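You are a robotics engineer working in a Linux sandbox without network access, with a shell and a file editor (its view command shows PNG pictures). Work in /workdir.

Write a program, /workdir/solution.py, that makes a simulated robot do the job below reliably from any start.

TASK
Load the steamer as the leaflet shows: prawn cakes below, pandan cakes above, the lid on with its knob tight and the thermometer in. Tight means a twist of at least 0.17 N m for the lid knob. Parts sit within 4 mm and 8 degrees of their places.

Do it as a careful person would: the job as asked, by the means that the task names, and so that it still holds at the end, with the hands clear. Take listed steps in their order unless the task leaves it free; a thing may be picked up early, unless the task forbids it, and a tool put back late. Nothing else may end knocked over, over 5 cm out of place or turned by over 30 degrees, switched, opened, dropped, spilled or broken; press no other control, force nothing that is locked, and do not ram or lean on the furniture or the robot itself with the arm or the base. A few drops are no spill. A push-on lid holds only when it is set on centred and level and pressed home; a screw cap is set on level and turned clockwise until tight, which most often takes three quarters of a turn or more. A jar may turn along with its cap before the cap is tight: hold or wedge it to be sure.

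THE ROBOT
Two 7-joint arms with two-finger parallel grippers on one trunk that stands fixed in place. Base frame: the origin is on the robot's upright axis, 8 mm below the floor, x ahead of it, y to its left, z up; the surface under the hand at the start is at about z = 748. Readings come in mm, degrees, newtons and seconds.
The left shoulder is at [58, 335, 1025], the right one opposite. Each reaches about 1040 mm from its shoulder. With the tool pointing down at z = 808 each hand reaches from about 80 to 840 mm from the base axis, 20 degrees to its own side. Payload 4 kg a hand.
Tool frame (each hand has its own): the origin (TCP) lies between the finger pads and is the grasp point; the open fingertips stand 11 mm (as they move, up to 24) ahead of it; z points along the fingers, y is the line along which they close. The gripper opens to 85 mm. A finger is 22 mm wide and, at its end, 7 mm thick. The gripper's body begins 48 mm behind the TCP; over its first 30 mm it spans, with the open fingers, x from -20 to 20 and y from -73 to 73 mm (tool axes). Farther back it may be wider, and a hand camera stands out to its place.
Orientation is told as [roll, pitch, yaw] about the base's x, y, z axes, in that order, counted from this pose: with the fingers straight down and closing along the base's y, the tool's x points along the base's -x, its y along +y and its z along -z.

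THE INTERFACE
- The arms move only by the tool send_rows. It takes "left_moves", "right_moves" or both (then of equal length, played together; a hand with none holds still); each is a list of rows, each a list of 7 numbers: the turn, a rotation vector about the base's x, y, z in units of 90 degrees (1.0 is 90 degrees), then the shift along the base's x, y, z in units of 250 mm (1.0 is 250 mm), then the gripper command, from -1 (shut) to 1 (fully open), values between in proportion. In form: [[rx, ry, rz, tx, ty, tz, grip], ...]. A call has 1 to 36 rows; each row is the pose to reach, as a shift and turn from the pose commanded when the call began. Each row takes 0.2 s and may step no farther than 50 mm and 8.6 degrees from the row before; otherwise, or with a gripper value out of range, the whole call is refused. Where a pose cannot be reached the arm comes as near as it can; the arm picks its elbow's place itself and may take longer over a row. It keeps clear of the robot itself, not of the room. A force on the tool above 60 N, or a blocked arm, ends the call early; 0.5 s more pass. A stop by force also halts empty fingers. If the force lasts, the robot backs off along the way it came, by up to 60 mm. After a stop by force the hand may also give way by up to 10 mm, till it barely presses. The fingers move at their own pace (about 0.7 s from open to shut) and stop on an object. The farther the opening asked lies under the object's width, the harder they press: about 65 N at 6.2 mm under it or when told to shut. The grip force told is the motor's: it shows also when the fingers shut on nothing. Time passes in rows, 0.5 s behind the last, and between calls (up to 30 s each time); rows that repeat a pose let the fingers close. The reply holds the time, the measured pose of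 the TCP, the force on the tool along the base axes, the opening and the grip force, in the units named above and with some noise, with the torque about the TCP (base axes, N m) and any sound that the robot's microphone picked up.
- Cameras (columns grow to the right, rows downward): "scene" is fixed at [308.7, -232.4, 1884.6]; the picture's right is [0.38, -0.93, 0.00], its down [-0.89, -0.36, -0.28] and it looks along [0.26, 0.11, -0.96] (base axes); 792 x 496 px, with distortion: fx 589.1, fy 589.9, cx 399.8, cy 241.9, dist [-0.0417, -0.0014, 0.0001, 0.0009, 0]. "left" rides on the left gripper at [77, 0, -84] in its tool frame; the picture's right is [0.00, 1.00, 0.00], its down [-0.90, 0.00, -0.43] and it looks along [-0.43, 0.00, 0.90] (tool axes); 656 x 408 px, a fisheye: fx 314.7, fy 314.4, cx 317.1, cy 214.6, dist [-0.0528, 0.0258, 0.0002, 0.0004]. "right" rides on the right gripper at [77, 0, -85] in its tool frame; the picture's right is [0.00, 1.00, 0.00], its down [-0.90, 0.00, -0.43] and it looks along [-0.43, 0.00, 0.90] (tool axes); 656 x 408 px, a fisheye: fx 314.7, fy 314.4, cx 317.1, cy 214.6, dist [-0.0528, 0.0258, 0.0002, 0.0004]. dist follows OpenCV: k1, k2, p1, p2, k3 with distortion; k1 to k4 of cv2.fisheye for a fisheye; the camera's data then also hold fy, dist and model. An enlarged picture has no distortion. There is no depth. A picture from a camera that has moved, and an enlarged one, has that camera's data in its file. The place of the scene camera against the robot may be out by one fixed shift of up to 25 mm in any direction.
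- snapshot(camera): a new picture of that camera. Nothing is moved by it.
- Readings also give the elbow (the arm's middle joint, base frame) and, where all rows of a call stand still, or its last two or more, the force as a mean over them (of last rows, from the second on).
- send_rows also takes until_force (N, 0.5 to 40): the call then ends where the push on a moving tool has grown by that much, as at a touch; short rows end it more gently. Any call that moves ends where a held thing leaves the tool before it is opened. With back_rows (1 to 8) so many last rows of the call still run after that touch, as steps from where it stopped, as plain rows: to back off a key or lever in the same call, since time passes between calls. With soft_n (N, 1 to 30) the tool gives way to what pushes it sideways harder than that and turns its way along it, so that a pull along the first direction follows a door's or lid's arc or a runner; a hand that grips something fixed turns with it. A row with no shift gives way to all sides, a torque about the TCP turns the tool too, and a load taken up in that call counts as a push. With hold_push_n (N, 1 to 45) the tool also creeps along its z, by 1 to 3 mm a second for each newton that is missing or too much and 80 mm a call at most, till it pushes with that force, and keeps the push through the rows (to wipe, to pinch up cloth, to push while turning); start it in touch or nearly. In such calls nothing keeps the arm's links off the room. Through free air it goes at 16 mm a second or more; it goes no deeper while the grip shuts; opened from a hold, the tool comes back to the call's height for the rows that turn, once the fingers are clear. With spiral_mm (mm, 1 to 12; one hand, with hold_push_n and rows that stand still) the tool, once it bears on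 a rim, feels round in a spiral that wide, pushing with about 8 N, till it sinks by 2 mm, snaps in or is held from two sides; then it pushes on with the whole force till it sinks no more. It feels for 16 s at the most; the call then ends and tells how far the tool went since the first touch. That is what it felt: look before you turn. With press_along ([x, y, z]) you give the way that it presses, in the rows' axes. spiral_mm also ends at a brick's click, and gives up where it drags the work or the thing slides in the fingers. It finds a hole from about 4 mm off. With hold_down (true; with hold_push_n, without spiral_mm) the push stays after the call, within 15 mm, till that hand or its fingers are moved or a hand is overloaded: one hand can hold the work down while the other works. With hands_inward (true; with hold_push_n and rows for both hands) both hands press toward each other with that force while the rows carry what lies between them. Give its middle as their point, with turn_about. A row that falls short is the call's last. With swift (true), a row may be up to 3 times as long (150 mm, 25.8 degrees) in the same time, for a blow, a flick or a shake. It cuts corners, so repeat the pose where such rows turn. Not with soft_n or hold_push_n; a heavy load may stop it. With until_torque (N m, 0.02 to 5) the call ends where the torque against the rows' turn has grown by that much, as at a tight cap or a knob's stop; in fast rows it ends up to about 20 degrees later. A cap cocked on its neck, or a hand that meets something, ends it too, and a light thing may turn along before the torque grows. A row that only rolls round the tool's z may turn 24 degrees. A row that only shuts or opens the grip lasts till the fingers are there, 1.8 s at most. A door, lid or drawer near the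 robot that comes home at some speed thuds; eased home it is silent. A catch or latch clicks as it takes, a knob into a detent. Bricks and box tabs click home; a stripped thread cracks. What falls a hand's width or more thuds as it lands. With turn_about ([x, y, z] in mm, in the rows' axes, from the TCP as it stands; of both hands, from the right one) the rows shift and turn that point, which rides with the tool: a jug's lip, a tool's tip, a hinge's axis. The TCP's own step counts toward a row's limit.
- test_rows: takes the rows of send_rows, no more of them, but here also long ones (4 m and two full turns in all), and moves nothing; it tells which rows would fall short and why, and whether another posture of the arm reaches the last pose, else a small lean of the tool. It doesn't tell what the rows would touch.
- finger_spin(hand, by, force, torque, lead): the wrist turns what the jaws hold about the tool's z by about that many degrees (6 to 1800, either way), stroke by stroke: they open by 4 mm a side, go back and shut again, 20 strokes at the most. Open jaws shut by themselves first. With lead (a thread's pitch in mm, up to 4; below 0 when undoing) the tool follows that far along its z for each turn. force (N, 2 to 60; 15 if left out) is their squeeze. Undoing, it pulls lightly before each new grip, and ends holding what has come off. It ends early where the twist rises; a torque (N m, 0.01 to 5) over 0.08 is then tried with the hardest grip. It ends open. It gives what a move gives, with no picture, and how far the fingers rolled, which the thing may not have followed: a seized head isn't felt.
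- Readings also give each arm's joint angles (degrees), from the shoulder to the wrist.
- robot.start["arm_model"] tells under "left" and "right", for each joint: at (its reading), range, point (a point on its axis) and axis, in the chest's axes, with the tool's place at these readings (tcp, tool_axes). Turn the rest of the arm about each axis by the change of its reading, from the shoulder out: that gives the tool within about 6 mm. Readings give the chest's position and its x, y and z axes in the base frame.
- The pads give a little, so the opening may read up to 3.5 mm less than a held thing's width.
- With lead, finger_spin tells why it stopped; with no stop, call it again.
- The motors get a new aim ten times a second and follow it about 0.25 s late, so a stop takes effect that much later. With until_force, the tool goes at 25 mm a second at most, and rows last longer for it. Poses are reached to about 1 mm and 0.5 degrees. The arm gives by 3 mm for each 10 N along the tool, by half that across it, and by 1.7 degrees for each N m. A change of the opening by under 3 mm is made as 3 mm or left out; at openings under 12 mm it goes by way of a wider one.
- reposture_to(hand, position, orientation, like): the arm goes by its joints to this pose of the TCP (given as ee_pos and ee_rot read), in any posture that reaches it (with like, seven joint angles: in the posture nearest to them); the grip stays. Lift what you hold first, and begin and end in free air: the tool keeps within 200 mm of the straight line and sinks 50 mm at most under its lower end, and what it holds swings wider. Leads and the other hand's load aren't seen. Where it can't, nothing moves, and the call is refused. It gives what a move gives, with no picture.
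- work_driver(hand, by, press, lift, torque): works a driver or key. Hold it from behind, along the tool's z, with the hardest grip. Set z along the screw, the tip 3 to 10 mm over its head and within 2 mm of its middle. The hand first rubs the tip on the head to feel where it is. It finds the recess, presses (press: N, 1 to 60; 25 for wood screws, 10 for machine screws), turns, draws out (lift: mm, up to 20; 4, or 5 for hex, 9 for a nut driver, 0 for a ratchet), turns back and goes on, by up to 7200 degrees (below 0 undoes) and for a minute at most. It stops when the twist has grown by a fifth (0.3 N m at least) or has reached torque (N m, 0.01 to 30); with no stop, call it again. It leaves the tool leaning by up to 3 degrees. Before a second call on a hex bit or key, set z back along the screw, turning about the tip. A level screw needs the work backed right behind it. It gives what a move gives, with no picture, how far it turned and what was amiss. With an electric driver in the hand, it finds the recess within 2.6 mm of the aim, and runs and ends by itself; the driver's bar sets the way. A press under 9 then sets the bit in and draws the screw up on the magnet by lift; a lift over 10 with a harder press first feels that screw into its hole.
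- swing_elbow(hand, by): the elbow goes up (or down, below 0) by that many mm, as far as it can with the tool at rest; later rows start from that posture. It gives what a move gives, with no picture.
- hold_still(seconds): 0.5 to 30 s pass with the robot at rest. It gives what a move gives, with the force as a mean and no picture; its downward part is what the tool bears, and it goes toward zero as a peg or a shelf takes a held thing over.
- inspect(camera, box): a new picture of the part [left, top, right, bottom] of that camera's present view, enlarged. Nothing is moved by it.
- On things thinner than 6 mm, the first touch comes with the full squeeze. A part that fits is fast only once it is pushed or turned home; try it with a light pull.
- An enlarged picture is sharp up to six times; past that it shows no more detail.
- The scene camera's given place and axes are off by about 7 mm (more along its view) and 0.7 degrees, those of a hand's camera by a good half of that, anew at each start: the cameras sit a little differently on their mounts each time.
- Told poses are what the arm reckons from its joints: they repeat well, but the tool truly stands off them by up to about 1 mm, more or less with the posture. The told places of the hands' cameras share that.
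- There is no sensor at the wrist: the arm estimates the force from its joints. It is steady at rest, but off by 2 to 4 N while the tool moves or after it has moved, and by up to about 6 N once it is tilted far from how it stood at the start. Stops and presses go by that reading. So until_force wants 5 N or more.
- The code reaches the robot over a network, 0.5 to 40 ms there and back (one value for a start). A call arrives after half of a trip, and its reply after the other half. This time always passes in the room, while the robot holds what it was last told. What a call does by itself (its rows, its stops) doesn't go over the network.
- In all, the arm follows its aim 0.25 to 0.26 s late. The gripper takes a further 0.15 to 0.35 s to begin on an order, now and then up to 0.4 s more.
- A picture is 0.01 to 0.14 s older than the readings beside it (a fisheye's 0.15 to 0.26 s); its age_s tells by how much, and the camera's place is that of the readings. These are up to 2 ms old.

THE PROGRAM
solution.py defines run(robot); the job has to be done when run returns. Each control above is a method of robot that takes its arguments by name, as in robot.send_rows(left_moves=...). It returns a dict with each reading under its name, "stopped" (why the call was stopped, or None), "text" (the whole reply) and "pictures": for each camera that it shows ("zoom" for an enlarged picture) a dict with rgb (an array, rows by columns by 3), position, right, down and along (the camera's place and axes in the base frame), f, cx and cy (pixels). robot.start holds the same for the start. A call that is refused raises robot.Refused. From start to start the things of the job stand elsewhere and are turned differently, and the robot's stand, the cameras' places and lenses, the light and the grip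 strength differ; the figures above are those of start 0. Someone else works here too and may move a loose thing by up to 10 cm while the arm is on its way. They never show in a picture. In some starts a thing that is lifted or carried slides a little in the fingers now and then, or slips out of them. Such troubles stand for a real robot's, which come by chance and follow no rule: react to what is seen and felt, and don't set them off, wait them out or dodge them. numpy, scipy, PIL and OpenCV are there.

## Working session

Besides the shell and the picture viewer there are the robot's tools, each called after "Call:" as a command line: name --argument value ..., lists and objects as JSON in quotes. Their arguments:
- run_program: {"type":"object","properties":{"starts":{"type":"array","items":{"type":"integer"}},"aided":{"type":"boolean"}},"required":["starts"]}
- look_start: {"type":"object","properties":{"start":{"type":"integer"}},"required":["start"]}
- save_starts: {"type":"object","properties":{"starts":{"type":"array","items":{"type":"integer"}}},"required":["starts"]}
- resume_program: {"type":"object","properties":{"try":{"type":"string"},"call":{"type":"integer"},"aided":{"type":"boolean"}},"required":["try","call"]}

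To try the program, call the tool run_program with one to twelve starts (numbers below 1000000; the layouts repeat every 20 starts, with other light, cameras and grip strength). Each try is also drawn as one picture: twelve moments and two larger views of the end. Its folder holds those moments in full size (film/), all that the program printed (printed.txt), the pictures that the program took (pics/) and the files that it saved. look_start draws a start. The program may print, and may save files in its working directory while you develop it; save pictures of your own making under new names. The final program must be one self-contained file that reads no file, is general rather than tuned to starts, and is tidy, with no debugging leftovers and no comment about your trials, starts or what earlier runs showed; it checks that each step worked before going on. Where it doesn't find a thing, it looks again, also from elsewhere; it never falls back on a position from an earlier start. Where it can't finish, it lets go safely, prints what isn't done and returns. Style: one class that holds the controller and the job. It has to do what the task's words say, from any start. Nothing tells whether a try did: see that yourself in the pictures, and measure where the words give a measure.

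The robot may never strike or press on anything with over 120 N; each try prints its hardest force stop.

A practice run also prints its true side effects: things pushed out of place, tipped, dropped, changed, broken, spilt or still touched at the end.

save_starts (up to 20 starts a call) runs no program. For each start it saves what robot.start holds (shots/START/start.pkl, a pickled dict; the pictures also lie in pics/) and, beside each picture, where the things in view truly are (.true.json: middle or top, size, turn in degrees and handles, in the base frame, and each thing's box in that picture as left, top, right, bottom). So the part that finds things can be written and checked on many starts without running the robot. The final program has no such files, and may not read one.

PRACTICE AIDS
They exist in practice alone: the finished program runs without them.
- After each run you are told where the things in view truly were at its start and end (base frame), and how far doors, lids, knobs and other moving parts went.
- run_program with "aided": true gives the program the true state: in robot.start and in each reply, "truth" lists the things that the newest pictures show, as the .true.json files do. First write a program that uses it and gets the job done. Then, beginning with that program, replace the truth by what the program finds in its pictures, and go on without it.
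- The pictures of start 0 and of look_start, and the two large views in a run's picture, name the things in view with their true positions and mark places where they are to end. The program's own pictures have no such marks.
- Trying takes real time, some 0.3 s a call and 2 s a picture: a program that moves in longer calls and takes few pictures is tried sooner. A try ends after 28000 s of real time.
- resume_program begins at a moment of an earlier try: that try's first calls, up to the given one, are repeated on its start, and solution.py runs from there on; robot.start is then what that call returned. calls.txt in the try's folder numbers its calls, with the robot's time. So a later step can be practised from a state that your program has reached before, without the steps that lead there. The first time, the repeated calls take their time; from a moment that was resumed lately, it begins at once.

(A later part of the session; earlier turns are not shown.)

```bash
cd /workdir/dev && cat p1.py
```

```text
"""Loads the rice cake steamer: two tiers of cakes, the lid, its knob and the thermometer.

Lengths are in mm, angles in degrees, forces in N. A pose is a pair (position, axes).
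Parts are found by fitting their outlines to the edges in the hand cameras' pictures.
"""
from collections import namedtuple
from contextlib import suppress
from functools import partial
from itertools import count, product, takewhile

import cv2
import numpy as np
from scipy.ndimage import maximum_filter1d, uniform_filter1d
from scipy.optimize import least_squares, linear_sum_assignment
from scipy.spatial.distance import cdist
from scipy.spatial.transform import Rotation

X, Y, Z = UPRIGHT = np.eye(3)


# ---------------------------------------------------------------- geometry

def norm(v):
    return np.linalg.norm(v, axis=-1)


def unit(v):
    return v / (norm(v)[..., None] + 1e-12)


def flat(v):
    return v * np.array([1.0, 1.0, 0.0])


def turn(vector):
    return Rotation.from_rotvec(np.array(vector, float), degrees=True).as_matrix()


def turn_of(axes):
    return Rotation.from_matrix(axes).as_rotvec(degrees=True)


def angle(a, b):
    return np.degrees(np.arccos(np.clip(unit(a) @ unit(b), -1, 1)))


def swing(a, b):
    """The rotation vector that takes direction a to direction b."""
    return unit(np.cross(a, b)) * angle(a, b)


def toward(degrees):
    a = np.radians(degrees)
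    return np.stack([np.cos(a), np.sin(a), 0 * a], -1)


def bearing(v):
    return np.degrees(np.arctan2(v[1], v[0]))


def wrap(degrees, period=360):
    return (degrees + period / 2) % period - period / 2


# ---------------------------------------------------------------- the parts

# A part's frame stands at the middle of its foot; the thermometer's is in its dial, with z along the stem.
# period: the turn after which it looks the same. edges: rows of a point and its tangent.
# grain: the pixel size at which to search for them. contour: gives the edges that depend on the eye's place.
# bulk: cylinders (x, y, top, radius) for the hands to keep clear of.
Shape = namedtuple("Shape", "radius height period edges grain bulk grip contour", defaults=[None, None])
# Where the fingertips take a part (height, distance from its axis), and the openings to come, hold and let go with.
Grip = namedtuple("Grip", "height out wide firm loose")
Found = namedtuple("Found", "shape at axes score")


def ring(radius, z, points, middle=0 * Z):
    a = np.arange(points) * 360 / points
    return np.hstack([middle + radius * toward(a) + Z * z, toward(a + 90)])


def line(a, b, points):
    return np.hstack([np.linspace(a, b, points), np.tile(unit(np.subtract(b, a)), (points, 1))])


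def belly(eye, radius, z, bend, points):
    """The outline of a rounded underside: a tube of radius bend that runs round a ring."""
    rows = ring(radius, z, points)
    out, away = unit(flat(rows[:, :3])), eye - rows[:, :3]
    sight = (away * out).sum(1) + 1j * away[:, 2]
    slope = np.angle(sight) - np.arccos(np.minimum(bend / abs(sight), 1))
    rows[:, :3] += bend * (out * np.cos(slope)[:, None] + Z * np.sin(slope)[:, None])
    return rows[slope < -0.1]


def cup_contour(eye):
    cake = ring(21.1, 20, 24)
    at_rim = cake[:, :3] + (eye - cake[:, :3]) * 6 / (eye[2] - 20)
    return np.vstack([belly(eye, 12.4, 14.2, 11.1, 60), cake[norm(flat(at_rim)) < 20.5]])


def gauge_contour(eye):
    dial, stem, side = (17, -5, 6), (2, 6, 33), unit(np.cross(Z, eye))
    face = [ring(1.3, -7, 12), ring(14.75, -6, 48), ring(16, -6, 36)] if angle(eye, -Z) < 70 else []
    flanks = [line(s * r * side + Z * low, s * r * side + Z * high, (high - low) // 2)
              for r, low, high in (dial, stem) for s in (1, -1)]
    rows = np.vstack([ring(17, -5, 36), ring(17, 6, 36), *face, *flanks])
    way = rows[:, None, :3] + unit(eye - rows[:, None, :3]) * np.geomspace(1, 50, 16)[:, None]
    inside = [(norm(way[..., :2]) < r - 0.1) & (way[..., 2] > low) & (way[..., 2] < high) for r, low, high in (dial, stem)]
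    return rows[~np.any(inside, axis=(0, 2)) & (abs(rows[:, 3:] @ unit(eye)) < 0.96)]


HOLES = 53 * toward(54 + 72 * np.arange(5))
VENTS = [r * toward(a + 72 * k) for k in range(5)
         for r, a in ((20, 0), (20, 36), (40, 18), (52, 18), (64, 18), (76, 13.42), (76, 22.58))]
HANDLE = np.vstack([line([-14, y, 53], [14, y, 53], 8) for y in (116.3, 125.3)]
                   + [line([s * x, 103, 53], [s * (x - 1.1), 113, 53], 8) for x in (20.7, 29.7) for s in (1, -1)])
BOARD = np.array([[0, 210, 0], [0, -210, 0], [134, -210, 265], [134, 210, 265]], float)
GROMMET = np.array([56.0, 0, 35])
LEVELS = np.array([0, 68, 106, 144])
NESTING, CUP_SEAT, KNOB_SEAT = 8, 7.5, 44.5
THREAD_TURNS, THREAD_PITCH = 4, 1.0

POT = Shape(97, 76, 180, np.vstack([ring(92.9, 76, 50), ring(95.1, 76, 50), HANDLE, HANDLE * [1, -1, 1, 1, -1, 1]]), 0.8,
            [(0, 0, 76, 97), (0, 100, 58, 30), (0, -100, 58, 30)])
TIER = Shape(97, 46, 72, np.vstack([ring(92.9, 46, 50), ring(95.1, 46, 50)] + [ring(17, 12.5, 24, hole) for hole in HOLES]
                                   + [ring(1.8, 12.5, 4, vent) for vent in VENTS]), 0.8,
             [(0, 0, 46, 97)] + [(*point, 1) for point in ring(94, 46, 60)[:, :3]], Grip(24, 94, 25, 0, 20))
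CUP = Shape(24, 26, 12, np.vstack([ring(23.35, 26, 60), ring(21.75, 26, 48)]), 0.3,
            [(0, 0, 26, 24)], Grip(14.5, 0, 62, 45, 54), cup_contour)
LID = Shape(96, 52, 360, np.vstack([ring(95.6, 9, 50), ring(89.4, 9, 50), ring(9.9, 40, 24), ring(7.9, 0, 24, GROMMET)]), 0.8,
            [(0, 0, 10, 96), (0, 0, 22, 80), (0, 0, 52, 10), (*GROMMET, 8)], Grip(25.5, 0, 45, 0, 40))
KNOBBED_LID = LID._replace(edges=np.vstack([LID.edges[LID.edges[:, 2] < 40], ring(15.9, 66, 36)]), bulk=LID.bulk + [(0, 0, 69, 18)])
KNOB = Shape(18, 24, 12, ring(15.9, 24, 60), 0.3, [(0, 0, 24, 18)], Grip(9, 0, 50, 30, 48),
             partial(belly, radius=16.8, z=12.2, bend=0, points=28))
GAUGE = Shape(17, 36, 12, np.zeros((0, 6)), 0.7, [(0, 0, 0, 17)], Grip(0, 0, 46, 28, 42), gauge_contour)
LEAFLET = Shape(210, 265, 360, np.vstack([line(BOARD[k - 1], BOARD[k], 30) for k in range(4)]), 3,
                [(x, y, min(2 * x, 265), 14) for x in range(10, 200, 20) for y in range(-200, 201, 20)])

SLIDE, SLIDE_TURN, SHIFT, SHIFT_TILT, FREE = [0, 1], [0, 1, 5], [0, 1, 2], [0, 1, 2, 3, 4], [0, 1, 2, 3, 4, 5]


# ---------------------------------------------------------------- pictures

def fisheye_stretch(pic, off_axis):
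    return 1 + sum(k * off_axis ** (2 * i + 2) for i, k in enumerate(pic["dist"]))


def project(pic, points):
    """Pixels of points, as complex numbers: column + i row."""
    d = points - pic["position"]
    side, depth = d @ pic["right"] + 1j * (d @ pic["down"]), d @ pic["along"]
    if pic.get("model") == "fisheye":
        off_axis = np.arctan2(abs(side), depth)
        side = side / (abs(side) + 1e-9) * off_axis * fisheye_stretch(pic, off_axis)
    else:
        side = side / np.maximum(depth, 1)
    return pic["cx"] + pic["f"] * side.real + 1j * (pic["cy"] + pic.get("fy", pic["f"]) * side.imag)


def ray(pic, pixel):
    side = (pixel.real - pic["cx"]) / pic["f"] + 1j * (pixel.imag - pic["cy"]) / pic.get("fy", pic["f"])
    if pic.get("model") == "fisheye":
        off_axis = abs(side)
        for _ in range(6):
            off_axis = abs(side) / fisheye_stretch(pic, off_axis)
        side *= np.tan(off_axis) / (abs(side) + 1e-9)
    return unit(pic["along"] + side.real * pic["right"] + side.imag * pic["down"])


def sample(image, pixels):
    pixels = np.atleast_2d(pixels)
    return cv2.remap(image, np.float32(pixels.real), np.float32(pixels.imag), cv2.INTER_LINEAR)


def in_sight(pic, points):
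    """Whether points lie in the picture and are not behind the fingers of the hand that took it."""
    pixels = project(pic, points)
    rows, columns = pic["rgb"].shape[:2]
    seen = (abs(pixels.real - columns / 2) < columns / 2 - 4) & (abs(pixels.imag - rows / 2) < rows / 2 - 4)
    seen &= unit(points - pic["position"]) @ pic["along"] > 0.53
    tcp, axes, opening = pic["hand"]
    eye, local = (pic["position"] - tcp) @ axes, (points - tcp) @ axes
    for x in (11, 0, -11):
        share = (eye[0] - x) / np.maximum(eye[0] - local[..., 0], 1)
        y, z = (eye[k] + share * (local[..., k] - eye[k]) for k in (1, 2))
        finger = (abs(abs(y) - opening / 2 - 7) < 8.5) & (z < fingertip(opening) + 2)
        seen &= (share > 1) | ~(finger | (z < -8) & (abs(y) > opening / 2 + z + 8))
    return seen


def fingertip(opening):
    return np.interp(opening, [0, 34, 48, 70, 85], [24, 22.5, 20.5, 16, 11])


def edge_field(rgb):
    """Squared step in log brightness at each pixel, with twice the direction across the edge as its phase."""
    light = cv2.GaussianBlur(np.log(np.float32(rgb) + 12), (0, 0), 0.9)
    slope = cv2.Sobel(light, -1, 1, 0) + 1j * cv2.Sobel(light, -1, 0, 1)
    return (slope * slope).mean(2) / 6


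def edges_at(pic, shrink):
    if shrink not in pic:
        pic[shrink] = edge_field(cv2.resize(pic["rgb"], None, fx=1 / shrink, fy=1 / shrink, interpolation=cv2.INTER_AREA))
    return pic[shrink]


def shrink_for(pic, at, grain):
    """By how much to shrink the picture for pixels of about that many mm."""
    return max(1, round(grain * pic["f"] / norm(at - pic["position"])))


def outline(pic, shape, at, axes):
    """The visible edge points of a part, their pixels, and the directions across the edges."""
    rows = np.vstack([shape.edges, shape.contour((pic["position"] - at) @ axes)]) if shape.contour else shape.edges
    points, tangents = at + rows[:, :3] @ axes.T, rows[:, 3:] @ axes.T
    seen = in_sight(pic, points)
    pixels = project(pic, points[seen])
    along = project(pic, points[seen] + 0.1 * tangents[seen]) - pixels
    return points[seen], pixels, 1j * along / (abs(along) + 1e-12), len(points)


def shares(across, total):
    """How much each visible outline point counts: all directions alike, so that wood grain matches nothing."""
    weights = 1.01 - (across ** 2 * np.conj(across ** 2).mean()).real
    return weights / weights.sum() * min(1, 2 * len(across) / total)


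def search(pic, shape, poses, span, plane=Z):
    """For each pose, the place within span of it, in the given plane, where the outline matches best."""
    shrink = shrink_for(pic, poses[0][0], shape.grain)
    reach = int(span * pic["f"] / norm(poses[0][0] - pic["position"]) / shrink) + 1
    field = edges_at(pic, shrink)
    field = np.pad(field / (abs(field) + 0.015), reach + 1)
    windows = np.lib.stride_tricks.sliding_window_view(field, (2 * reach + 1,) * 2)
    results = []
    for at, axes in poses:
        points, pixels, across, total = outline(pic, shape, at, axes)
        if len(points) > 8:
            small = (pixels + 0.5 + 0.5j) / shrink
            patches = windows[small.imag.astype(int) + 1, small.real.astype(int) + 1]
            votes = np.tensordot(np.conj(across) ** 2 * shares(across, total), patches, 1).real
            row, column = np.unravel_index(votes.argmax(), votes.shape)
            middle = points.mean(0)
            sight = ray(pic, project(pic, middle) + shrink * (column - reach + 1j * (row - reach)))
            moved = pic["position"] + sight * ((middle - pic["position"]) @ plane) / (sight @ plane)
            results.append(Found(shape, at + moved - middle, axes, votes.max()))
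    return sorted(results, key=lambda f: -f.score)


def edges_across(pic, pixels, across, shrink):
    """The edge field at these pixels, turned so that an edge of the expected direction is real and positive."""
    field, spots = edges_at(pic, shrink), (pixels + 0.5 + 0.5j) / shrink - 0.5 - 0.5j
    return (sample(field.real, spots) + 1j * sample(field.imag, spots)) * np.conj(across) ** 2


def nearest_edges(pic, pixels, across, shrink):
    """How far across each outline point the likeliest edge lies, in pixels, and how clear it is (0 to 1)."""
    steps = np.arange(-4, 4.1, 0.5)
    values = edges_across(pic, pixels[:, None] + across[:, None] * steps, across[:, None], shrink)
    strength = np.sqrt(np.maximum(2 * values.real - abs(values), 0))
    before, here, after = strength[:, :-4], strength[:, 2:-2], strength[:, 4:]
    peak = (here >= strength[:, 1:-3]) & (here >= strength[:, 3:-1])
    clear = peak * here / (here + 0.06)
    best = (clear * np.exp(-steps[2:-2] ** 2 / 12)).argmax(1)
    before, here, after, clear = (v[np.arange(len(best)), best] for v in (before, here, after, clear))
    between = np.clip((after - before) / (4 * here - 2 * before - 2 * after + 1e-6), -0.5, 0.5)
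    return shrink * (steps[2:-2][best] + between), clear


def agreement(pic, shape, at, axes):
    """How well a part's outline agrees with the picture's edges: near 1 when it is there, near 0 when not."""
    _, pixels, across, total = outline(pic, shape, at, axes)
    if len(pixels) < 8:
        return 0
    values = edges_across(pic, pixels, across, shrink_for(pic, at, shape.grain / 2))[0]
    return (values.real / (abs(values) + 0.005)) @ shares(across, total)


def refine(pics, shape, at, axes, free, frame=UPRIGHT):
    """Moves a part's outline onto the edges; free lists which of the frame's three shifts and three turns may change."""
    for grain in shape.grain / np.repeat([1, 2, 4], 4):
        matrix, pull = 0.02 * np.eye(len(free)), np.zeros(len(free))
        for pic in pics:
            points, pixels, across, _ = outline(pic, shape, at, axes)
            if len(points) < 8:
                continue
            shrink, size = shrink_for(pic, at, grain), norm(at - pic["position"]) / pic["f"]
            gap, clear = nearest_edges(pic, pixels, across, shrink)
            nudges = [frame[:, k] if k < 3 else np.radians(np.cross(frame[:, k - 3], points - at)) for k in free]
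            slopes = size * np.array([((project(pic, points + n) - pixels) / across).real for n in nudges])
            weighted = slopes * clear / (1 + (gap / shrink / 1.5) ** 4)
            matrix, pull = matrix + weighted @ slopes.T, pull + weighted @ gap * size
        step = np.zeros(6)
        step[free] = np.linalg.solve(matrix, pull)
        at, axes = at + frame @ step[:3], turn(frame @ step[3:]) @ axes
    return Found(shape, at, axes, np.mean([agreement(pic, shape, at, axes) for pic in pics]))


def fit(pic, shape, poses, span, free, frame=UPRIGHT, tries=1):
    """The best fit of a part near any of these poses."""
    fits = [refine([pic], shape, f.at, f.axes, free, frame) for f in search(pic, shape, poses, span, frame[:, 2])[:tries]]
    return max(fits, key=lambda f: f.score, default=Found(shape, *poses[0], 0))


def plan_view(pic, z, grain):
    """The picture laid onto the level z, the point under each of its pixels, and which of them are seen."""
    steps = np.arange(-1.3, 1.3, grain / (pic["position"][2] - z)) * (pic["position"][2] - z)
    points = flat(pic["position"]) + Z * z + X * steps[None, :, None] + Y * steps[:, None, None]
    return sample(pic["rgb"], project(pic, points)), points, in_sight(pic, points)


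def peaks(votes, points, apart, least):
    top = (votes == cv2.dilate(votes, np.ones((int(apart),) * 2))) & (votes > least)
    return points[top][np.argsort(-votes[top])]


def circles(pic, radius, z, least):
    """Middles of level circles of that radius at that height, the clearest first."""
    grain = 1.2 if radius < 50 else 2.5
    view, points, seen = plan_view(pic, z, grain)
    field = edge_field(view) * seen
    field /= abs(field) + 0.03
    steps = np.arange(-int(radius / grain) - 3, int(radius / grain) + 4)
    spokes = steps[None, :] + 1j * steps[:, None]
    mask = np.exp(-(abs(spokes) - radius / grain) ** 2 + 2j * np.angle(spokes))
    mask /= abs(mask).sum()
    votes = cv2.filter2D(field.real, -1, mask.real) + cv2.filter2D(field.imag, -1, mask.imag)
    return peaks(votes, points, radius / grain, least)
```

```bash
cd /workdir/dev && cat p2.py
```

```text
# ---------------------------------------------------------------- finding the parts

def colour(pic, points):
    return np.log(sample(pic["rgb"], project(pic, points))[0] + 8.0)


def ring_colours(pic, part, *rings):
    return colour(pic, part.at + np.vstack([ring(r, z, 24) for r, z in rings])[:, :3] @ part.axes.T)


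def flavour_of(pic, cup):
    """Both kinds have a topping that is redder than the cake; a pandan cake is green."""
    cake = ring_colours(pic, cup, (15, 20.5), (18, 22))
    topping = ring_colours(pic, cup, (4, 23), (7, 23), (8.5, 23)).mean(0) - np.median(cake, 0)
    if topping @ [1, -1, 0] > 0.08:
        return "pandan" if np.percentile(cake @ [-1, 2, -1], 80) - topping @ [0, 1, -1] > 0.27 else "prawn"


def locate(pic, shape, at, span, free):
    """A part that rests near this place, however it is turned."""
    if shape is GAUGE:
        lying = [(at + Z * z, turn(Z * a) @ turn(Y * tilt)) for z, tilt in ((16.2, 90), (17.3, 118)) for a in range(0, 360, 8)]
        return fit(pic, shape, [(at + Z * 6, UPRIGHT), (at + Z * 40, turn(Y * 180))] + lying, span, SLIDE_TURN, tries=6)
    if shape is KNOB:
        knob = fit(pic, shape, [(at, UPRIGHT)], span, SLIDE)
        top, around = (ring_colours(pic, knob, rim)[:, 0] for rim in ((12, 24), (35, 0)))
        return knob._replace(score=knob.score * (np.percentile(top, 25) < np.median(around)))
    heights = range(-24, 25, 3) if free is FREE else [0]
    if shape is LID or shape is KNOBBED_LID:
        lid = fit(pic, shape, [(at + Z * z, UPRIGHT) for z in heights], span, free[:-1], tries=3)
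        red = uniform_filter1d(colour(pic, lid.at + ring(56, 34, 360)[:, :3]) @ [1, -1, 0], 15, mode="wrap")
        lid = refine([pic], shape, lid.at, turn(Z * red.argmax()), free)
        return lid._replace(score=lid.score * (red.max() - np.median(red) > 0.3))
    return fit(pic, shape, [(at + Z * z, turn(Z * a)) for z in heights for a in range(0, shape.period, 3)], span, free, tries=3)


def in_fingers(pic, part):
    """A held part as the picture shows it. It counts as slid only where that fits clearly better."""
    tcp, axes, _ = pic["hand"]
    pads, fits = tcp + 14 * axes[:, 2], []
    twists, free = (range(-4, 5, 2), FREE) if part.shape is TIER else ([0], SHIFT_TILT if part.shape is LID else SHIFT + [4])
    for tilts, slides, span in (([0], (0, -1.5, 1.5), 2.5), (range(-15, 16, 3), range(-6, 10, 3), 8)):
        pivots = turn([tilt * axes[:, 1] + twist * axes[:, 2] for tilt, twist in product(tilts, twists)])
        poses = [(pads + pivot @ (part.at - pads) + slide * axes[:, 2], pivot @ part.axes) for pivot, slide in product(pivots, slides)]
        fits.append(fit(pic, part.shape, poses, span, free, axes, tries=6))
    return max(fits, key=lambda f: f.score - 0.008 * (angle(f.axes[:, 2], part.axes[:, 2]) + norm(f.at - part.at)))


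def cup_near(pic, at, span):
    """A cup that lies near this place, however it is tilted."""
    tilts = [UPRIGHT] + [turn(tilt * toward(a)) for tilt in range(5, 41, 5) for a in np.arange(0, 360, 300 / tilt)]
    poses = [(at + Z * (17 + z) - 17 * axes[:, 2], axes) for axes in tilts for z in (0, 3)]
    fits = [fit(pic, CUP, some, span, SHIFT_TILT, tries=8) for some in (poses[:1], poses)]
    return max(fits, key=lambda f: f.score - 0.004 * angle(f.axes[:, 2], Z))


def clutter_in(pic, z):
    """Points at which the picture shows something on the table, and the middles of small things."""
    view, points, seen = plan_view(pic, z + 15, 1.5)
    field = edge_field(view) * cv2.erode(np.uint8(seen), np.ones((7, 7)))
    strong = cv2.blur(np.float32(abs(field) > 0.06), (4, 4))[::4, ::4] > 0.2
    field /= abs(field) + 0.06
    total, real, imaginary = (cv2.GaussianBlur(v, (0, 0), 9) for v in (abs(field), field.real, field.imag))
    return points[::4, ::4][strong], peaks(total - np.hypot(real, imaginary), points, 35, 0.07)


def candidates(pic, shape, z):
    """Places on the table at which the picture may show this part."""
    if shape is GAUGE:
        return clutter_in(pic, z)[1] - Z * 15
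    radius, _, rim = shape.edges[0, :3]
    return circles(pic, radius + 0.7, z + rim, 0.3)[:4 if radius > 50 else 40] - Z * rim


def leaflets_in(pics, pot):
    """The leaflets that stand at the back of the table."""
    fits = []
    for pic in pics:
        poses = [(np.array([pot[0] + x, pic["position"][1] + y, pot[2]]), turn(Z * a))
                 for x, y, a in product((180, 270), range(-420, 421, 70), range(-8, 9, 2))]
        fits += [refine(pics, LEAFLET, f.at, f.axes, SLIDE_TURN) for f in search(pic, LEAFLET, poses, 70)[:6]]
    kept = []
    for found in sorted(fits, key=lambda f: -f.score):
        if found.score * len(pics) > 0.8 and all(norm(found.at - other.at) > 600 for other in kept):
            kept.append(found)
    return kept


def camera_at(pic, at, axes):
    return {**pic, "position": at, "right": axes[:, 0], "down": axes[:, 1], "along": axes[:, 2]}


def remounted(pic, error):
    """The picture with its camera shifted and turned in its own axes."""
    axes = np.column_stack([pic["right"], pic["down"], pic["along"]])
    return camera_at(pic, pic["position"] + axes @ error[:3], axes @ turn(error[3:6]))


def mount_errors(series):
    """From each camera's views of a tier: how the cameras sit, the table's height, and the misfit that is left."""
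    def holes(at, axes):
        return at + (HOLES + Z * 12.5) @ axes.T

    def misfit(x):
        errors = []
        for views, own in zip(series, x[1:].reshape(-1, 9)):
            true = holes([own[6], own[7], x[0]], turn(Z * own[8]))
            errors.append(own[:6] * np.repeat([0.3 / 4, 0.3 / 0.4], 3))
            for pic, tier in views:
                gaps = project(remounted(pic, own), true) - project(pic, holes(tier.at, tier.axes))
                errors.append(np.r_[gaps.real, gaps.imag] * norm(tier.at - pic["position"]) / pic["f"])
        return np.concatenate(errors)

    tiers = [views[0][1] for views in series]
    guess = [[0] * 6 + [*tier.at[:2], bearing(tier.axes[:, 0])] for tier in tiers]
    best = least_squares(misfit, np.r_[tiers[0].at[2], np.ravel(guess)])
    return best.x[1:].reshape(-1, 9)[:, :6], best.x[0], best.fun.std()


# ---------------------------------------------------------------- the arms

SIDE = {"left": 1, "right": -1}
OTHER = {"left": "right", "right": "left"}
SHOULDER = {hand: np.array([58.0, 335 * side, 1025]) for hand, side in SIDE.items()}
EYE, EYE_AXES = np.array([77.0, 0, -84]), turn(Y * -25.5) @ turn(Z * 90)
HOME_JOINTS = [0, 20, 0, 85, 0, 75, 0]
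# Spots to look down on (x, and y from the pot toward the hand's side), with the camera's heading toward that side.
VANTAGES = {"left": [(650, 260, 0), (440, 290, 80), (400, 100, 0)],
            "right": [(660, 240, 0), (720, 480, 0), (440, 470, 80), (400, 220, 0)]}


def tool(heading, lean=0.0):
    """Tool axes with the camera on the heading's side and the wrist leaning away from that side."""
    return turn(Z * heading) @ turn(Y * -lean) @ np.diag([1.0, -1.0, -1.0])


def coordinates(at, axes, near):
    """A tool pose as position, swing from straight down, and the heading that is nearest to the given one."""
    lean = swing(-Z, axes[:, 2])
    return np.r_[at, lean, near + wrap(bearing(turn(-lean) @ axes[:, 0]) - near)]


def pose_at(stop):
    return stop[:3].copy(), turn(stop[3:6]) @ tool(stop[6])


def steps(a, b, shift, twist):
    change = b - a
    rows = max(norm(change[:3]) / shift, (norm(change[3:6]) + abs(change[6])) / twist, 1)
    return list(np.linspace(a, b, int(np.ceil(rows)) + 1)[1:])


def wrist_of(hand, at, axes):
    return at - 310 * axes[:, 2] - SHOULDER[hand]


def overreach(hand, at, axes):
    """The level shift by which a pose lies beyond the arm's reach."""
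    wrist = wrist_of(hand, at, axes)
    return unit(flat(wrist)) * max(0, norm(flat(wrist)) - np.sqrt(720 ** 2 - wrist[2] ** 2))


def excess(value, limit, scale):
    return (max(value - limit, 0) / scale) ** 2


def strain(hand, at, axes):
    """How awkward a pose is for the arm with its elbow up; about 100 at the end of its reach or of a joint."""
    wrist = wrist_of(hand, at, axes)
    reach = norm(wrist)
    fold = np.degrees(np.arccos(min(reach / 820, 1)))
    forearm = turn(unit(np.cross(Z, wrist)) * fold) @ unit(wrist)
    bend, roll = angle(forearm, axes[:, 2]), abs(bearing(forearm @ axes))
    twist = angle(np.cross(Z, wrist), np.cross(forearm, axes[:, 2]))
    return (excess(reach, 690, 3) + excess(300, reach, 5) + excess(fold + 8, angle(Z, wrist), 2.5)
            + excess(bend, 102, 1.5) + excess(25, bend, 2.5) + excess(twist, 80, 6)
            + excess(roll, 0, 60) + excess(roll, 125, 4))


def hand_points(opening):
    """Points on the hand in tool axes, each with the room that it needs; those on the fingers need none."""
    tip, half = fingertip(opening), opening / 2
    rows = [(x, half + y, tip - z, 0) for x in (-11, 0, 11) for y, z in ((0, 0), (7, 0), (14, 8))]
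    rows += [(x, y, z, 4) for x in (-16, 16) for y, z in ((half + 24, tip - 45), (66, -55), (66, -100))]
    rows += [(97, 15, -91, 6), (70, 15, -75, 6), (-55, 25, -90, 6), (85, 50, -145, 10), (105, 45, -200, 10)]
    rows += [(x, -y, z, room) for x, y, z, room in rows]
    line_of_sight = [(25, 0, -18, 1), (48, 0, -47, 1)]
    return np.array(rows + line_of_sight + [(0, 0, -150, 50), (0, 0, -230, 58), (0, 0, -310, 70)])


def gaps_to(points, cylinders):
    return np.maximum(cdist(points[:, :2], cylinders[:, :2]) - cylinders[:, 3], points[:, 2:3] - cylinders[:, 2])


def grip_pose(shape, at, heading, lean=0, side=1):
    """The tool pose that holds an upright part at this place."""
    axes = tool(heading, lean)
    pads = at + side * shape.grip.out * axes[:, 1] + Z * (shape.grip.height + 8 + 9 * abs(axes[2, 0]))
    return pads - (fingertip(shape.grip.loose - 10) - 8) * axes[:, 2], axes


def fork_pose(lid, yaw):
    """The tool pose that has the lid's grommet between the fingertips, with the hand leaning away from the knob."""
    axes = tool(yaw, -55)
    return lid + turn(Z * yaw) @ GROMMET - Z * 8 - axes @ [11, 0, fingertip(18)], axes
```

```bash
cd /workdir/dev && sed -n 1,400p p3.py
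```

```text
class SteamerLoader:
    """Controls the two arms and loads the steamer. A setback raises RuntimeError, and the step is tried again."""

    def __init__(self, robot):
        self.robot, self.readings = robot, robot.start
        self.aim = {hand: self.reckon(hand) for hand in SIDE}
        self.opening = {hand: 85 for hand in SIDE}
        self.mount = {hand: np.zeros(6) for hand in SIDE}
        self.tier_views = {}
        self.table = 740.0                        # rough until the cameras have measured it
        self.parts = {}                           # by name; a held part keeps the place it was taken from
        self.held = {}                            # by hand: the part's name, place and axes in the tool's frame
        self.numbers = count(1)
        self.clutter = np.zeros((0, 3))
        self.free_spots = [np.array([550.0, 350, 0])]  # no furniture stands to the right of these
        self.top = "pot"                          # the steamer's uppermost part
        self.yaw = -90.0                          # where the lid's grommet is to point
        self.screwed = 0                          # how far the knob has been turned
        self.attempt = 0                          # how often the present step has been tried before
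        self.vacated = []                         # where large parts have left room on the table

    # ------------------------------------------------------------ moving

    def read(self, hand, name):
        return np.array(self.readings[f"{hand}_{name}"], float)

    def pose(self, hand):
        axes = Rotation.from_euler("xyz", self.read(hand, "ee_rot"), degrees=True).as_matrix() @ tool(180)
        return self.read(hand, "ee_pos"), axes

    def reckon(self, hand):
        """The hand's coordinates, with the heading wound as far as its wrist is."""
        at, axes = self.pose(hand)
        return coordinates(at, axes, bearing(at - SHOULDER[hand]) - SIDE[hand] * self.read(hand, "joint angles")[6])

    def play(self, hand, stops, shift=45, twist=8.4, **limits):
        """Goes through the stops. Returns whether one of the limits ended the move early."""
        way = [row for a, b in zip([self.aim[hand], *stops], stops) for row in steps(a, b, shift, twist)]
        while way:
            start, start_axes = pose_at(self.aim[hand])
            rows = ([*turn_of(axes @ start_axes.T) / 90, *(at - start) / 250, self.opening[hand] / 42.5 - 1]
                    for at, axes in map(pose_at, way[:36]))
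            rows = np.array(list(takewhile(lambda row: norm(row[:3]) < 1.9, rows)))
            self.readings = self.robot.send_rows(**{f"{hand}_moves": rows.tolist()}, **limits)
            self.aim[hand], way = way[len(rows) - 1], way[len(rows):]
            stopped = self.readings["stopped"]
            if stopped or "out of reach" in self.readings["text"]:
                self.aim[hand] = coordinates(*self.pose(hand), self.aim[hand][6])
                way = way and steps(self.aim[hand], way[0], shift, twist) + way[1:]
            if hand in self.held and not self.grips(hand):
                raise RuntimeError(f"the {self.part_with(hand)} slipped out of the {hand} hand")
            if stopped and not limits:
                raise RuntimeError(stopped)
            if stopped:
                return True
        return False

    def move(self, hand, at=None, axes=None, by=0, pause=0, **options):
        """Moves straight to a pose or by a shift, and stays there for some rows."""
        now, now_axes = pose_at(self.aim[hand])
        goal = coordinates((now if at is None else at) + by, now_axes if axes is None else axes, self.aim[hand][6])
        return self.play(hand, [goal] * (1 + pause), **options)

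    def set_opening(self, hand, opening):
        self.opening[hand] = opening
        self.move(hand)

    def grips(self, hand):
        return self.read(hand, "opening") > self.opening[hand] + 0.8

    def route(self, hand, goal):
        """Stops on the way to the goal that rise no higher than it takes to clear what stands there."""
        way = np.array([self.aim[hand], *steps(self.aim[hand], goal, 30, 8)])
        body, cylinders = hand_points(self.opening[hand]), self.obstacles()
        if hand in self.held:
            name, offset, turned = self.held[hand]
            shape = self.parts[name].shape
            load = offset + np.vstack([ring(shape.radius, 0, 20)[:, :3], Z * shape.height]) @ turned.T
            body = np.vstack([body, np.pad(load, [(0, 0), (0, 1)])])
            if shape is not GAUGE:
                way[:, 3:6] = turn(np.outer(way[:, 6] - goal[6], Z)) @ goal[3:6]
        for stop in way:
            stop[:3] -= overreach(hand, *pose_at(stop))
            points = stop[:3] + body[:, :3] @ pose_at(stop)[1].T
            aside = Y * min(0, (self.room_on_left(points) - body[:, 3]).min())
            near = cdist((points + aside)[:, :2], cylinders[:, :2]) < cylinders[:, 3] + body[:, 3:] + 14
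            tops = np.where(near, cylinders[:, 2], 0).max(1, initial=self.table + 44)
            stop[:3] += aside + Z * max(0, (tops + body[:, 3] + 14 - points[:, 2]).max())
        heights = maximum_filter1d(way[:, 2], 3)
        way[:, 2] = np.minimum(np.maximum.accumulate(heights), np.maximum.accumulate(heights[::-1])[::-1])
        way[:, :3] -= [overreach(hand, *pose_at(stop)) for stop in way]
        return [*way, goal]

    def travel(self, hand, at, axes, opening=None):
        """Goes to a pose in free air."""
        self.opening[hand] = opening or self.opening[hand]
        goal = coordinates(at - overreach(hand, at, axes), axes, bearing(at - SHOULDER[hand]))
        self.play(hand, self.route(hand, goal) + [goal])
        reached = coordinates(*self.pose(hand), goal[6])
        if norm(reached - goal) > 1.6:
            self.aim[hand] = reached
            self.play(hand, [goal, goal])
        if norm(coordinates(*self.pose(hand), goal[6]) - goal) > 10:
            raise RuntimeError(f"the {hand} arm does not get to its pose")

    def middle(self):
        return self.parts["pot"].at[1] if "pot" in self.parts else 0

    def park(self, hand):
        """Takes the hand out of the other one's way."""
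        at = np.array([520, self.middle() + SIDE[hand] * 410, self.table + 240])
        at[1] += min(0, self.room_on_left(at[None])[0] - 95)
        if norm(self.aim[hand][:3] - at) > 30:
            self.unwind(hand)
            self.travel(hand, at, tool(0))

    def unwind(self, hand):
        """Brings a wound-up arm back to its usual posture. A wrist that has flipped over is straightened for that."""
        joints = self.read(hand, "joint angles")
        if joints[[1, 5]].min() < 0 or abs(joints[[2, 4]]).max() > 55:
            lean, at = 45 * (joints[5] < 0), self.aim[hand][:3]
            high = np.array([520 + 3 * lean, SIDE[hand] * np.clip(SIDE[hand] * at[1], 220, 300), 1110])
            with suppress(self.robot.Refused):
                self.play(hand, self.route(hand, coordinates(high, tool(0, lean), 0)))
                self.readings = self.robot.reposture_to(hand=hand, position=high.tolist(),
                                                        orientation=[0, int(lean), 180], like=HOME_JOINTS)
            self.aim[hand] = self.reckon(hand)

    def make_ready(self, hand):
        self.park(OTHER[hand])
        self.unwind(hand)

    # ------------------------------------------------------------ choosing poses

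    def obstacles(self, least=0):
        """Cylinders (x, y, top, radius) around the known parts of at least that radius."""
        rows = [(0, 0, 0, 0)]
        for name, part in self.parts.items():
            if part.shape.radius >= least and all(name != load[0] for load in self.held.values()):
                bulk = np.array(part.shape.bulk)
                rows.append(np.column_stack([part.at + bulk[:, :3] @ part.axes.T, bulk[:, 3]]))
        return np.vstack(rows)

    def room_on_left(self, points):
        """Furniture may stand right beside the table, so the hands go no farther left than the job's things."""
        spots = np.array(self.free_spots)
        return (spots[:, 1] - 0.15 * abs(points[:, :1] - spots[:, 0])).max(1) - points[:, 1]

    def easiest(self, hand, poses, opening=85, penalties=0):
        """The pose that suits the arm best and leaves the hand most room, and its cost."""
        body, cylinders, costs = hand_points(opening), self.obstacles(), []
        cylinders = cylinders[norm(cylinders[:, :2] - poses[0][0][:2]) < 400]
        clutter = self.clutter[norm(self.clutter - poses[0][0]) < 170]
        clutter = np.pad(flat(clutter) + Z * (self.table + 44), [(0, 0), (0, 1)])
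        finger = body[:, 3] == 0
        for at, axes in poses:
            points = at + body[:, :3] @ axes.T
            gaps = gaps_to(points, cylinders)
            gaps[np.ix_(finger, norm(cylinders[:, :2] - points[finger, :2].mean(0)) < cylinders[:, 3])] = 99
            gaps = np.minimum(gaps.min(1, initial=99), self.room_on_left(points))
            gaps = np.minimum(gaps, points[:, 2] - self.table + 99 * finger) - body[:, 3]
            unknown = gaps_to(points, clutter).min(1, initial=99) - body[:, 3]
            costs.append(strain(hand, at, axes) + sum(excess(10, gaps[group].min(), 1) + excess(10, unknown[group].min(), 1.4)
                                                      for group in (finger, ~finger)))
        costs = np.add(costs, penalties)
        return poses[costs.argmin()], costs.min()

    # ------------------------------------------------------------ looking

    def picture(self, hand, at=None, radius=0):
        """The hand camera's whole view, or the enlarged surroundings of a point."""
        tcp, axes = self.pose(hand)
        if at is None:
            pic = self.robot.snapshot(camera=hand)["pictures"][hand]
        else:
            view = remounted(camera_at(self.robot.start["pictures"][hand], tcp + axes @ EYE, axes @ EYE_AXES), self.mount[hand])
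            middle, half = project(view, at), view["f"] * radius / norm(at - view["position"])
            corners = np.clip(np.add([middle.real, middle.imag], [[-half], [half]]), 0, view["rgb"].shape[1::-1])
            pic = self.robot.inspect(camera=hand, box=corners.astype(int).ravel().tolist())["pictures"]["zoom"]
        opening = self.read(hand, "opening") + 5 * (hand in self.held)
        return remounted({**pic, "hand": (tcp, axes, opening)}, self.mount[hand])

    def look_down(self, hand, at, distance, headings=range(-90, 91, 30), leans=range(-5, 46, 10)):
        """Aims the camera at a point, from straight above if the arm can."""
        ahead, options = bearing(at - SHOULDER[hand]), list(product(headings, leans))
        poses = [(at - axes @ (EYE + distance * EYE_AXES[:, 2]), axes) for axes in (tool(ahead + a, b) for a, b in options)]
        self.make_ready(hand)
        pose, _ = self.easiest(hand, poses, penalties=[((lean - 25) / 6) ** 2 for _, lean in options])
        self.travel(hand, *pose, 85)

    def sweep(self, hand, rounds, first=()):
        """Pictures of the hand's side of the table; each round looks from other places."""
        changes = np.array([(0, 0, 0), (70, 50, -45), (-60, -40, 30)])[:rounds]
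        views = [(change + view) * [1, SIDE[hand], SIDE[hand]] + Y * self.middle() for change in changes for view in VANTAGES[hand]]
        for x, y, heading in [(*spot[:2], 0) for spot in first] + views:
            self.look_down(hand, np.array([x, y, self.table]), 390, [heading, heading - 45 * SIDE[hand]])
            yield self.picture(hand)

    def hidden(self, pic, points, margin, least):
        """Whether the lines of sight to these points pass near a known part of at least that radius."""
        cylinders, eye = self.obstacles(least), pic["position"]
        slopes = (points - eye) / (points[:, 2:] - eye[2])
        return np.any([gaps_to(eye + slopes * (self.table + z - eye[2]), cylinders).min(1) < margin
                       for z in (0, 20, 40, 70, 100, 140, 180, 220, 260) if self.table + z < eye[2]], axis=0)

    def remember(self, name, part):
        self.parts[name] = part
        self.free_spots.append(part.at + Y * (part.shape.radius + 36))
        return part

    def note_cakes(self, pic):
        middles = circles(pic, 23.3, self.table + 26, 0.5)
        for middle in middles[~self.hidden(pic, middles, 3, 50)][:20]:
            cup = fit(pic, CUP, [(middle - Z * 26, UPRIGHT)], 3, SLIDE)
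            plain = angle(Z, pic["position"] - middle) < 47 and in_sight(pic, middle + ring(20, 0, 12)[:, :3]).all()
            if plain and cup.score > 0.55 and flavour_of(pic, cup):
                known = [name for name, part in self.parts.items() if part.shape is CUP and norm(part.at - cup.at) < 40]
                self.remember(known[0] if known else f"{flavour_of(pic, cup)} cake {next(self.numbers)}", cup)

    def note_clutter(self, pic):
        def plain(points):
            return (unit(pic["position"] - points) @ Z > 0.84) & in_sight(pic, points)

        points = clutter_in(pic, self.table)[0]
        points = points[plain(points)]
        self.clutter = np.vstack([self.clutter[~plain(self.clutter)], points[~self.hidden(pic, points, 9, 0)]])

    def look_closely(self, hand, shape, at):
        """Measures a part from above, if it is there. One that rests flat gets the height of its level."""
        small, levels = shape.radius < 50, self.table + LEVELS
        level = levels[abs(levels - at[2]).argmin()] if self.on_steamer(at) else self.table
        at, middle = flat(at) + Z * level, flat(at) + Z * (level + shape.height / 2)
        self.look_down(hand, middle, 230 if small else 260)
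        part = locate(self.picture(hand, middle, 60 if small else 145), shape, at, 25, SLIDE_TURN if shape is POT else FREE)
        if part.score < 0.45:
            return None
        if small:
            self.look_down(hand, part.at, 230, leans=(-5, 50))     # a slanting view tells it from things of another height
            again = fit(self.picture(hand, part.at, 60), shape, [(part.at, part.axes)], 8, SLIDE_TURN)
            return part if again.score > 0.45 and norm(again.at - part.at) < 3 else None
        if abs(part.at[2] - level) < 4 and angle(part.axes[:, 2], Z) < 1.5:
            return part._replace(at=flat(part.at) + Z * level, axes=turn(Z * bearing(part.axes[:, 0])))
        return part if abs(part.at[2] - level) < 30 else None

    def likely_places(self, hand, pic, shape):
        """Where in the job's part of the table the hand's present view seems to show such a part, the likeliest first."""
        def best(guesses, least):
            return [flat(f.at) + Z * self.table for f in sorted(guesses, key=lambda f: -f.score)[:4] if f.score > least]

        places = candidates(pic, shape, self.table)
        mine = SIDE[hand] * places[:, 1] > -30 if shape is TIER else abs(places[:, 1] - self.middle()) < 720
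        places = places[mine & ~self.hidden(pic, places, 3, 0)][:12]
        places = best([locate(pic, shape, at, 22, SLIDE_TURN) for at in places], 0.3)
        if shape.radius > 50:
            return places
        return best([locate(self.picture(hand, at + Z * 15, 55), shape, at, 25, SLIDE_TURN) for at in places], 0.5)

    def examine(self, hand, name, shape):
        """Measures a part where it was last seen, or else searches the table for it."""
        last = self.parts.get(name)
        part = last and self.look_closely(hand, shape, last.at)
        if part:
            return self.remember(name, part)
        if name == self.top != "pot":
            raise RuntimeError(f"the {name} is not to be seen on the steamer")
        self.parts.pop(name, None)
        for pic in self.sweep(hand, 3, [last.at] if last else []):
            for at in self.likely_places(hand, pic, shape):
                if part := self.look_closely(hand, shape, at):
                    return self.remember(name, part)
        raise RuntimeError(f"the {name} is nowhere to be seen")

    def on_steamer(self, at):
        return "pot" in self.parts and norm(flat(at - self.parts["pot"].at)) < POT.radius

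    def to_centre(self, part, most):
        """The shift, of that length at most, that brings a part over the pot's middle."""
        shift = flat(self.parts["pot"].at - part.at)
        return unit(shift) * min(norm(shift), most)

    # ------------------------------------------------------------ handling

    def in_hand(self, hand):
        (at, axes), (name, offset, turned) = self.pose(hand), self.held[hand]
        return self.parts[name]._replace(at=at + axes @ offset, axes=axes @ turned)

    def hold(self, hand, name, part):
        at, axes = self.pose(hand)
        self.held[hand] = name, (part.at - at) @ axes, axes.T @ part.axes

    def part_with(self, hand):
        part, name = self.in_hand(hand), self.held.pop(hand)[0]
        self.parts[name] = part
        return name

    def holding(self, hand, at, axes):
        """The tool pose that brings the held part to this pose."""
        _, offset, turned = self.held[hand]
        return at - axes @ turned.T @ offset, axes @ turned.T

    def close_on(self, hand, name, part):
        self.parts[name] = part
        self.set_opening(hand, part.shape.grip.firm)
        if not self.grips(hand) or self.read(hand, "opening") > part.shape.grip.loose - 4:
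            self.set_opening(hand, part.shape.grip.wide)
            raise RuntimeError(f"the fingers did not close on the {name}")
        self.hold(hand, name, part)

    def grasp(self, hand, name, at, axes):
        """Takes a part with the tool at this pose, after a last look from just above it."""
        part = self.parts[name]
        self.make_ready(hand)
        self.travel(hand, at - 48 * axes[:, 2], axes, part.shape.grip.loose if self.on_steamer(part.at) else part.shape.grip.wide)
        pic = self.picture(hand, part.at, 50) if part.shape.radius < 20 else self.picture(hand)
        seen = fit(pic, part.shape, [(part.at, part.axes)], 8, SLIDE_TURN)
        if seen.score < 0.35:
            raise RuntimeError(f"the {name} is not where it was")
        if part.shape is GAUGE:
            seen = part
        at = at + seen.at - part.at
        if self.move(hand, at - 30 * axes[:, 2], until_force=8) or self.move(hand, at, until_force=8):
            self.move(hand, by=-30 * axes[:, 2])
            raise RuntimeError(f"the fingers met something at the {name}")
        self.close_on(hand, name, seen)
        self.move(hand, by=Z * 24, shift=8)

    def regard(self, hand):
        """Measures how the part sits in the fingers, in which it may have slid."""
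        part, (tcp, axes) = self.in_hand(hand), self.pose(hand)
        pic = self.picture(hand, tcp + 14 * axes[:, 2], 40) if part.shape.radius < 50 else self.picture(hand)
        seen = in_fingers(pic, part)
        if seen.score < 0.3:
            raise RuntimeError(f"the {self.held[hand][0]} does not sit in the fingers as it should")
        self.hold(hand, self.held[hand][0], seen)

    def seat(self, hand, at, axes, depth):
        """Lowers the held part by touch; where it does not sink into its place, tries again just beside."""
        tcp, turned = self.holding(hand, at, axes)
        for aside in [0 * Z, *1.5 * toward(np.arange(0, 360, 60))]:
            if self.move(hand, tcp + aside + Z * (depth + 4), turned, until_force=10):
                break
            self.move(hand, tcp + aside - Z * 2, shift=2.5, until_force=6)
            if self.pose(hand)[0][2] - tcp[2] < depth * 0.55:
                return
            self.move(hand, by=Z * 4)
        self.move(hand, by=Z * 20)
        raise RuntimeError(f"the {self.held[hand][0]} does not go into its place")

    def release(self, hand):
        self.set_opening(hand, self.parts[self.part_with(hand)].shape.grip.loose)
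        self.move(hand, by=Z * 36, shift=12, pause=1)

    def set_down(self, hand, at, axes):
        self.travel(hand, *self.holding(hand, at + Z * 30, axes))
        self.move(hand, by=Z * -22, until_force=8)
        self.move(hand, by=Z * -10, shift=2, until_force=5)
        self.release(hand)

    def put_back(self, hand):
        """Sets the held part down where it was taken from."""
        self.unwind(hand)
        part = self.parts[self.held[hand][0]]
        poses = [self.holding(hand, part.at, turn(Z * a) @ part.axes) for a in range(0, 360, 12)]
        self.set_down(hand, part.at, self.easiest(hand, poses, part.shape.grip.loose)[0][1] @ self.held[hand][2])

    def carry(self, hand, name, place, by):
        """Takes an upright part and seats it at the place, turned by that angle or one that comes to the same."""
        part, plans = self.parts[name], []
        shape = part.shape
        leans = (0, 12, -12) if shape.radius > 50 else (0, 12, 22, 32, -15)
        for lean, side, first in product(leans, (1, -1)[:1 + bool(shape.grip.out)], range(0, shape.period, 12)):
            headings = np.arange(first, 360, shape.period)
            (pick, cost), (put, more) = (self.easiest(hand, [grip_pose(shape, at, a, lean, side) for a in turns], shape.grip.wide)
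                                         for at, turns in ((part.at, headings), (place + Z * 24, headings + by)))
            plans.append((cost + more + (lean / 8) ** 2, pick, put))
        _, pick, put = min(plans, key=lambda plan: plan[0])
        axes = put[1] @ pick[1].T @ turn(Z * bearing(part.axes[:, 0]))
        self.grasp(hand, name, *pick)
        if hand == "right" and shape.radius > 50 and not self.on_steamer(part.at):
            self.vacated.append(part.at)
        self.travel(hand, *self.holding(hand, place + Z * 26, axes))
        self.regard(hand)
        if shape is KNOB:
            place = self.steady_top(self.picture(hand)).at + Z * KNOB_SEAT
        self.seat(hand, place, axes, NESTING)
        self.release(hand)

    def steady_top(self, pic):
        """The steamer's uppermost part as this picture, taken from just above it, shows it."""
        top = self.parts[self.top]
        seen = fit(pic, top.shape, [(top.at, top.axes)], 10, SLIDE)
        if seen.score < 0.2:
            raise RuntimeError("the steamer is not where it was")
        return seen

    # ------------------------------------------------------------ the job: each step returns True once it is seen done

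    def view_tier(self, hand, name):
```

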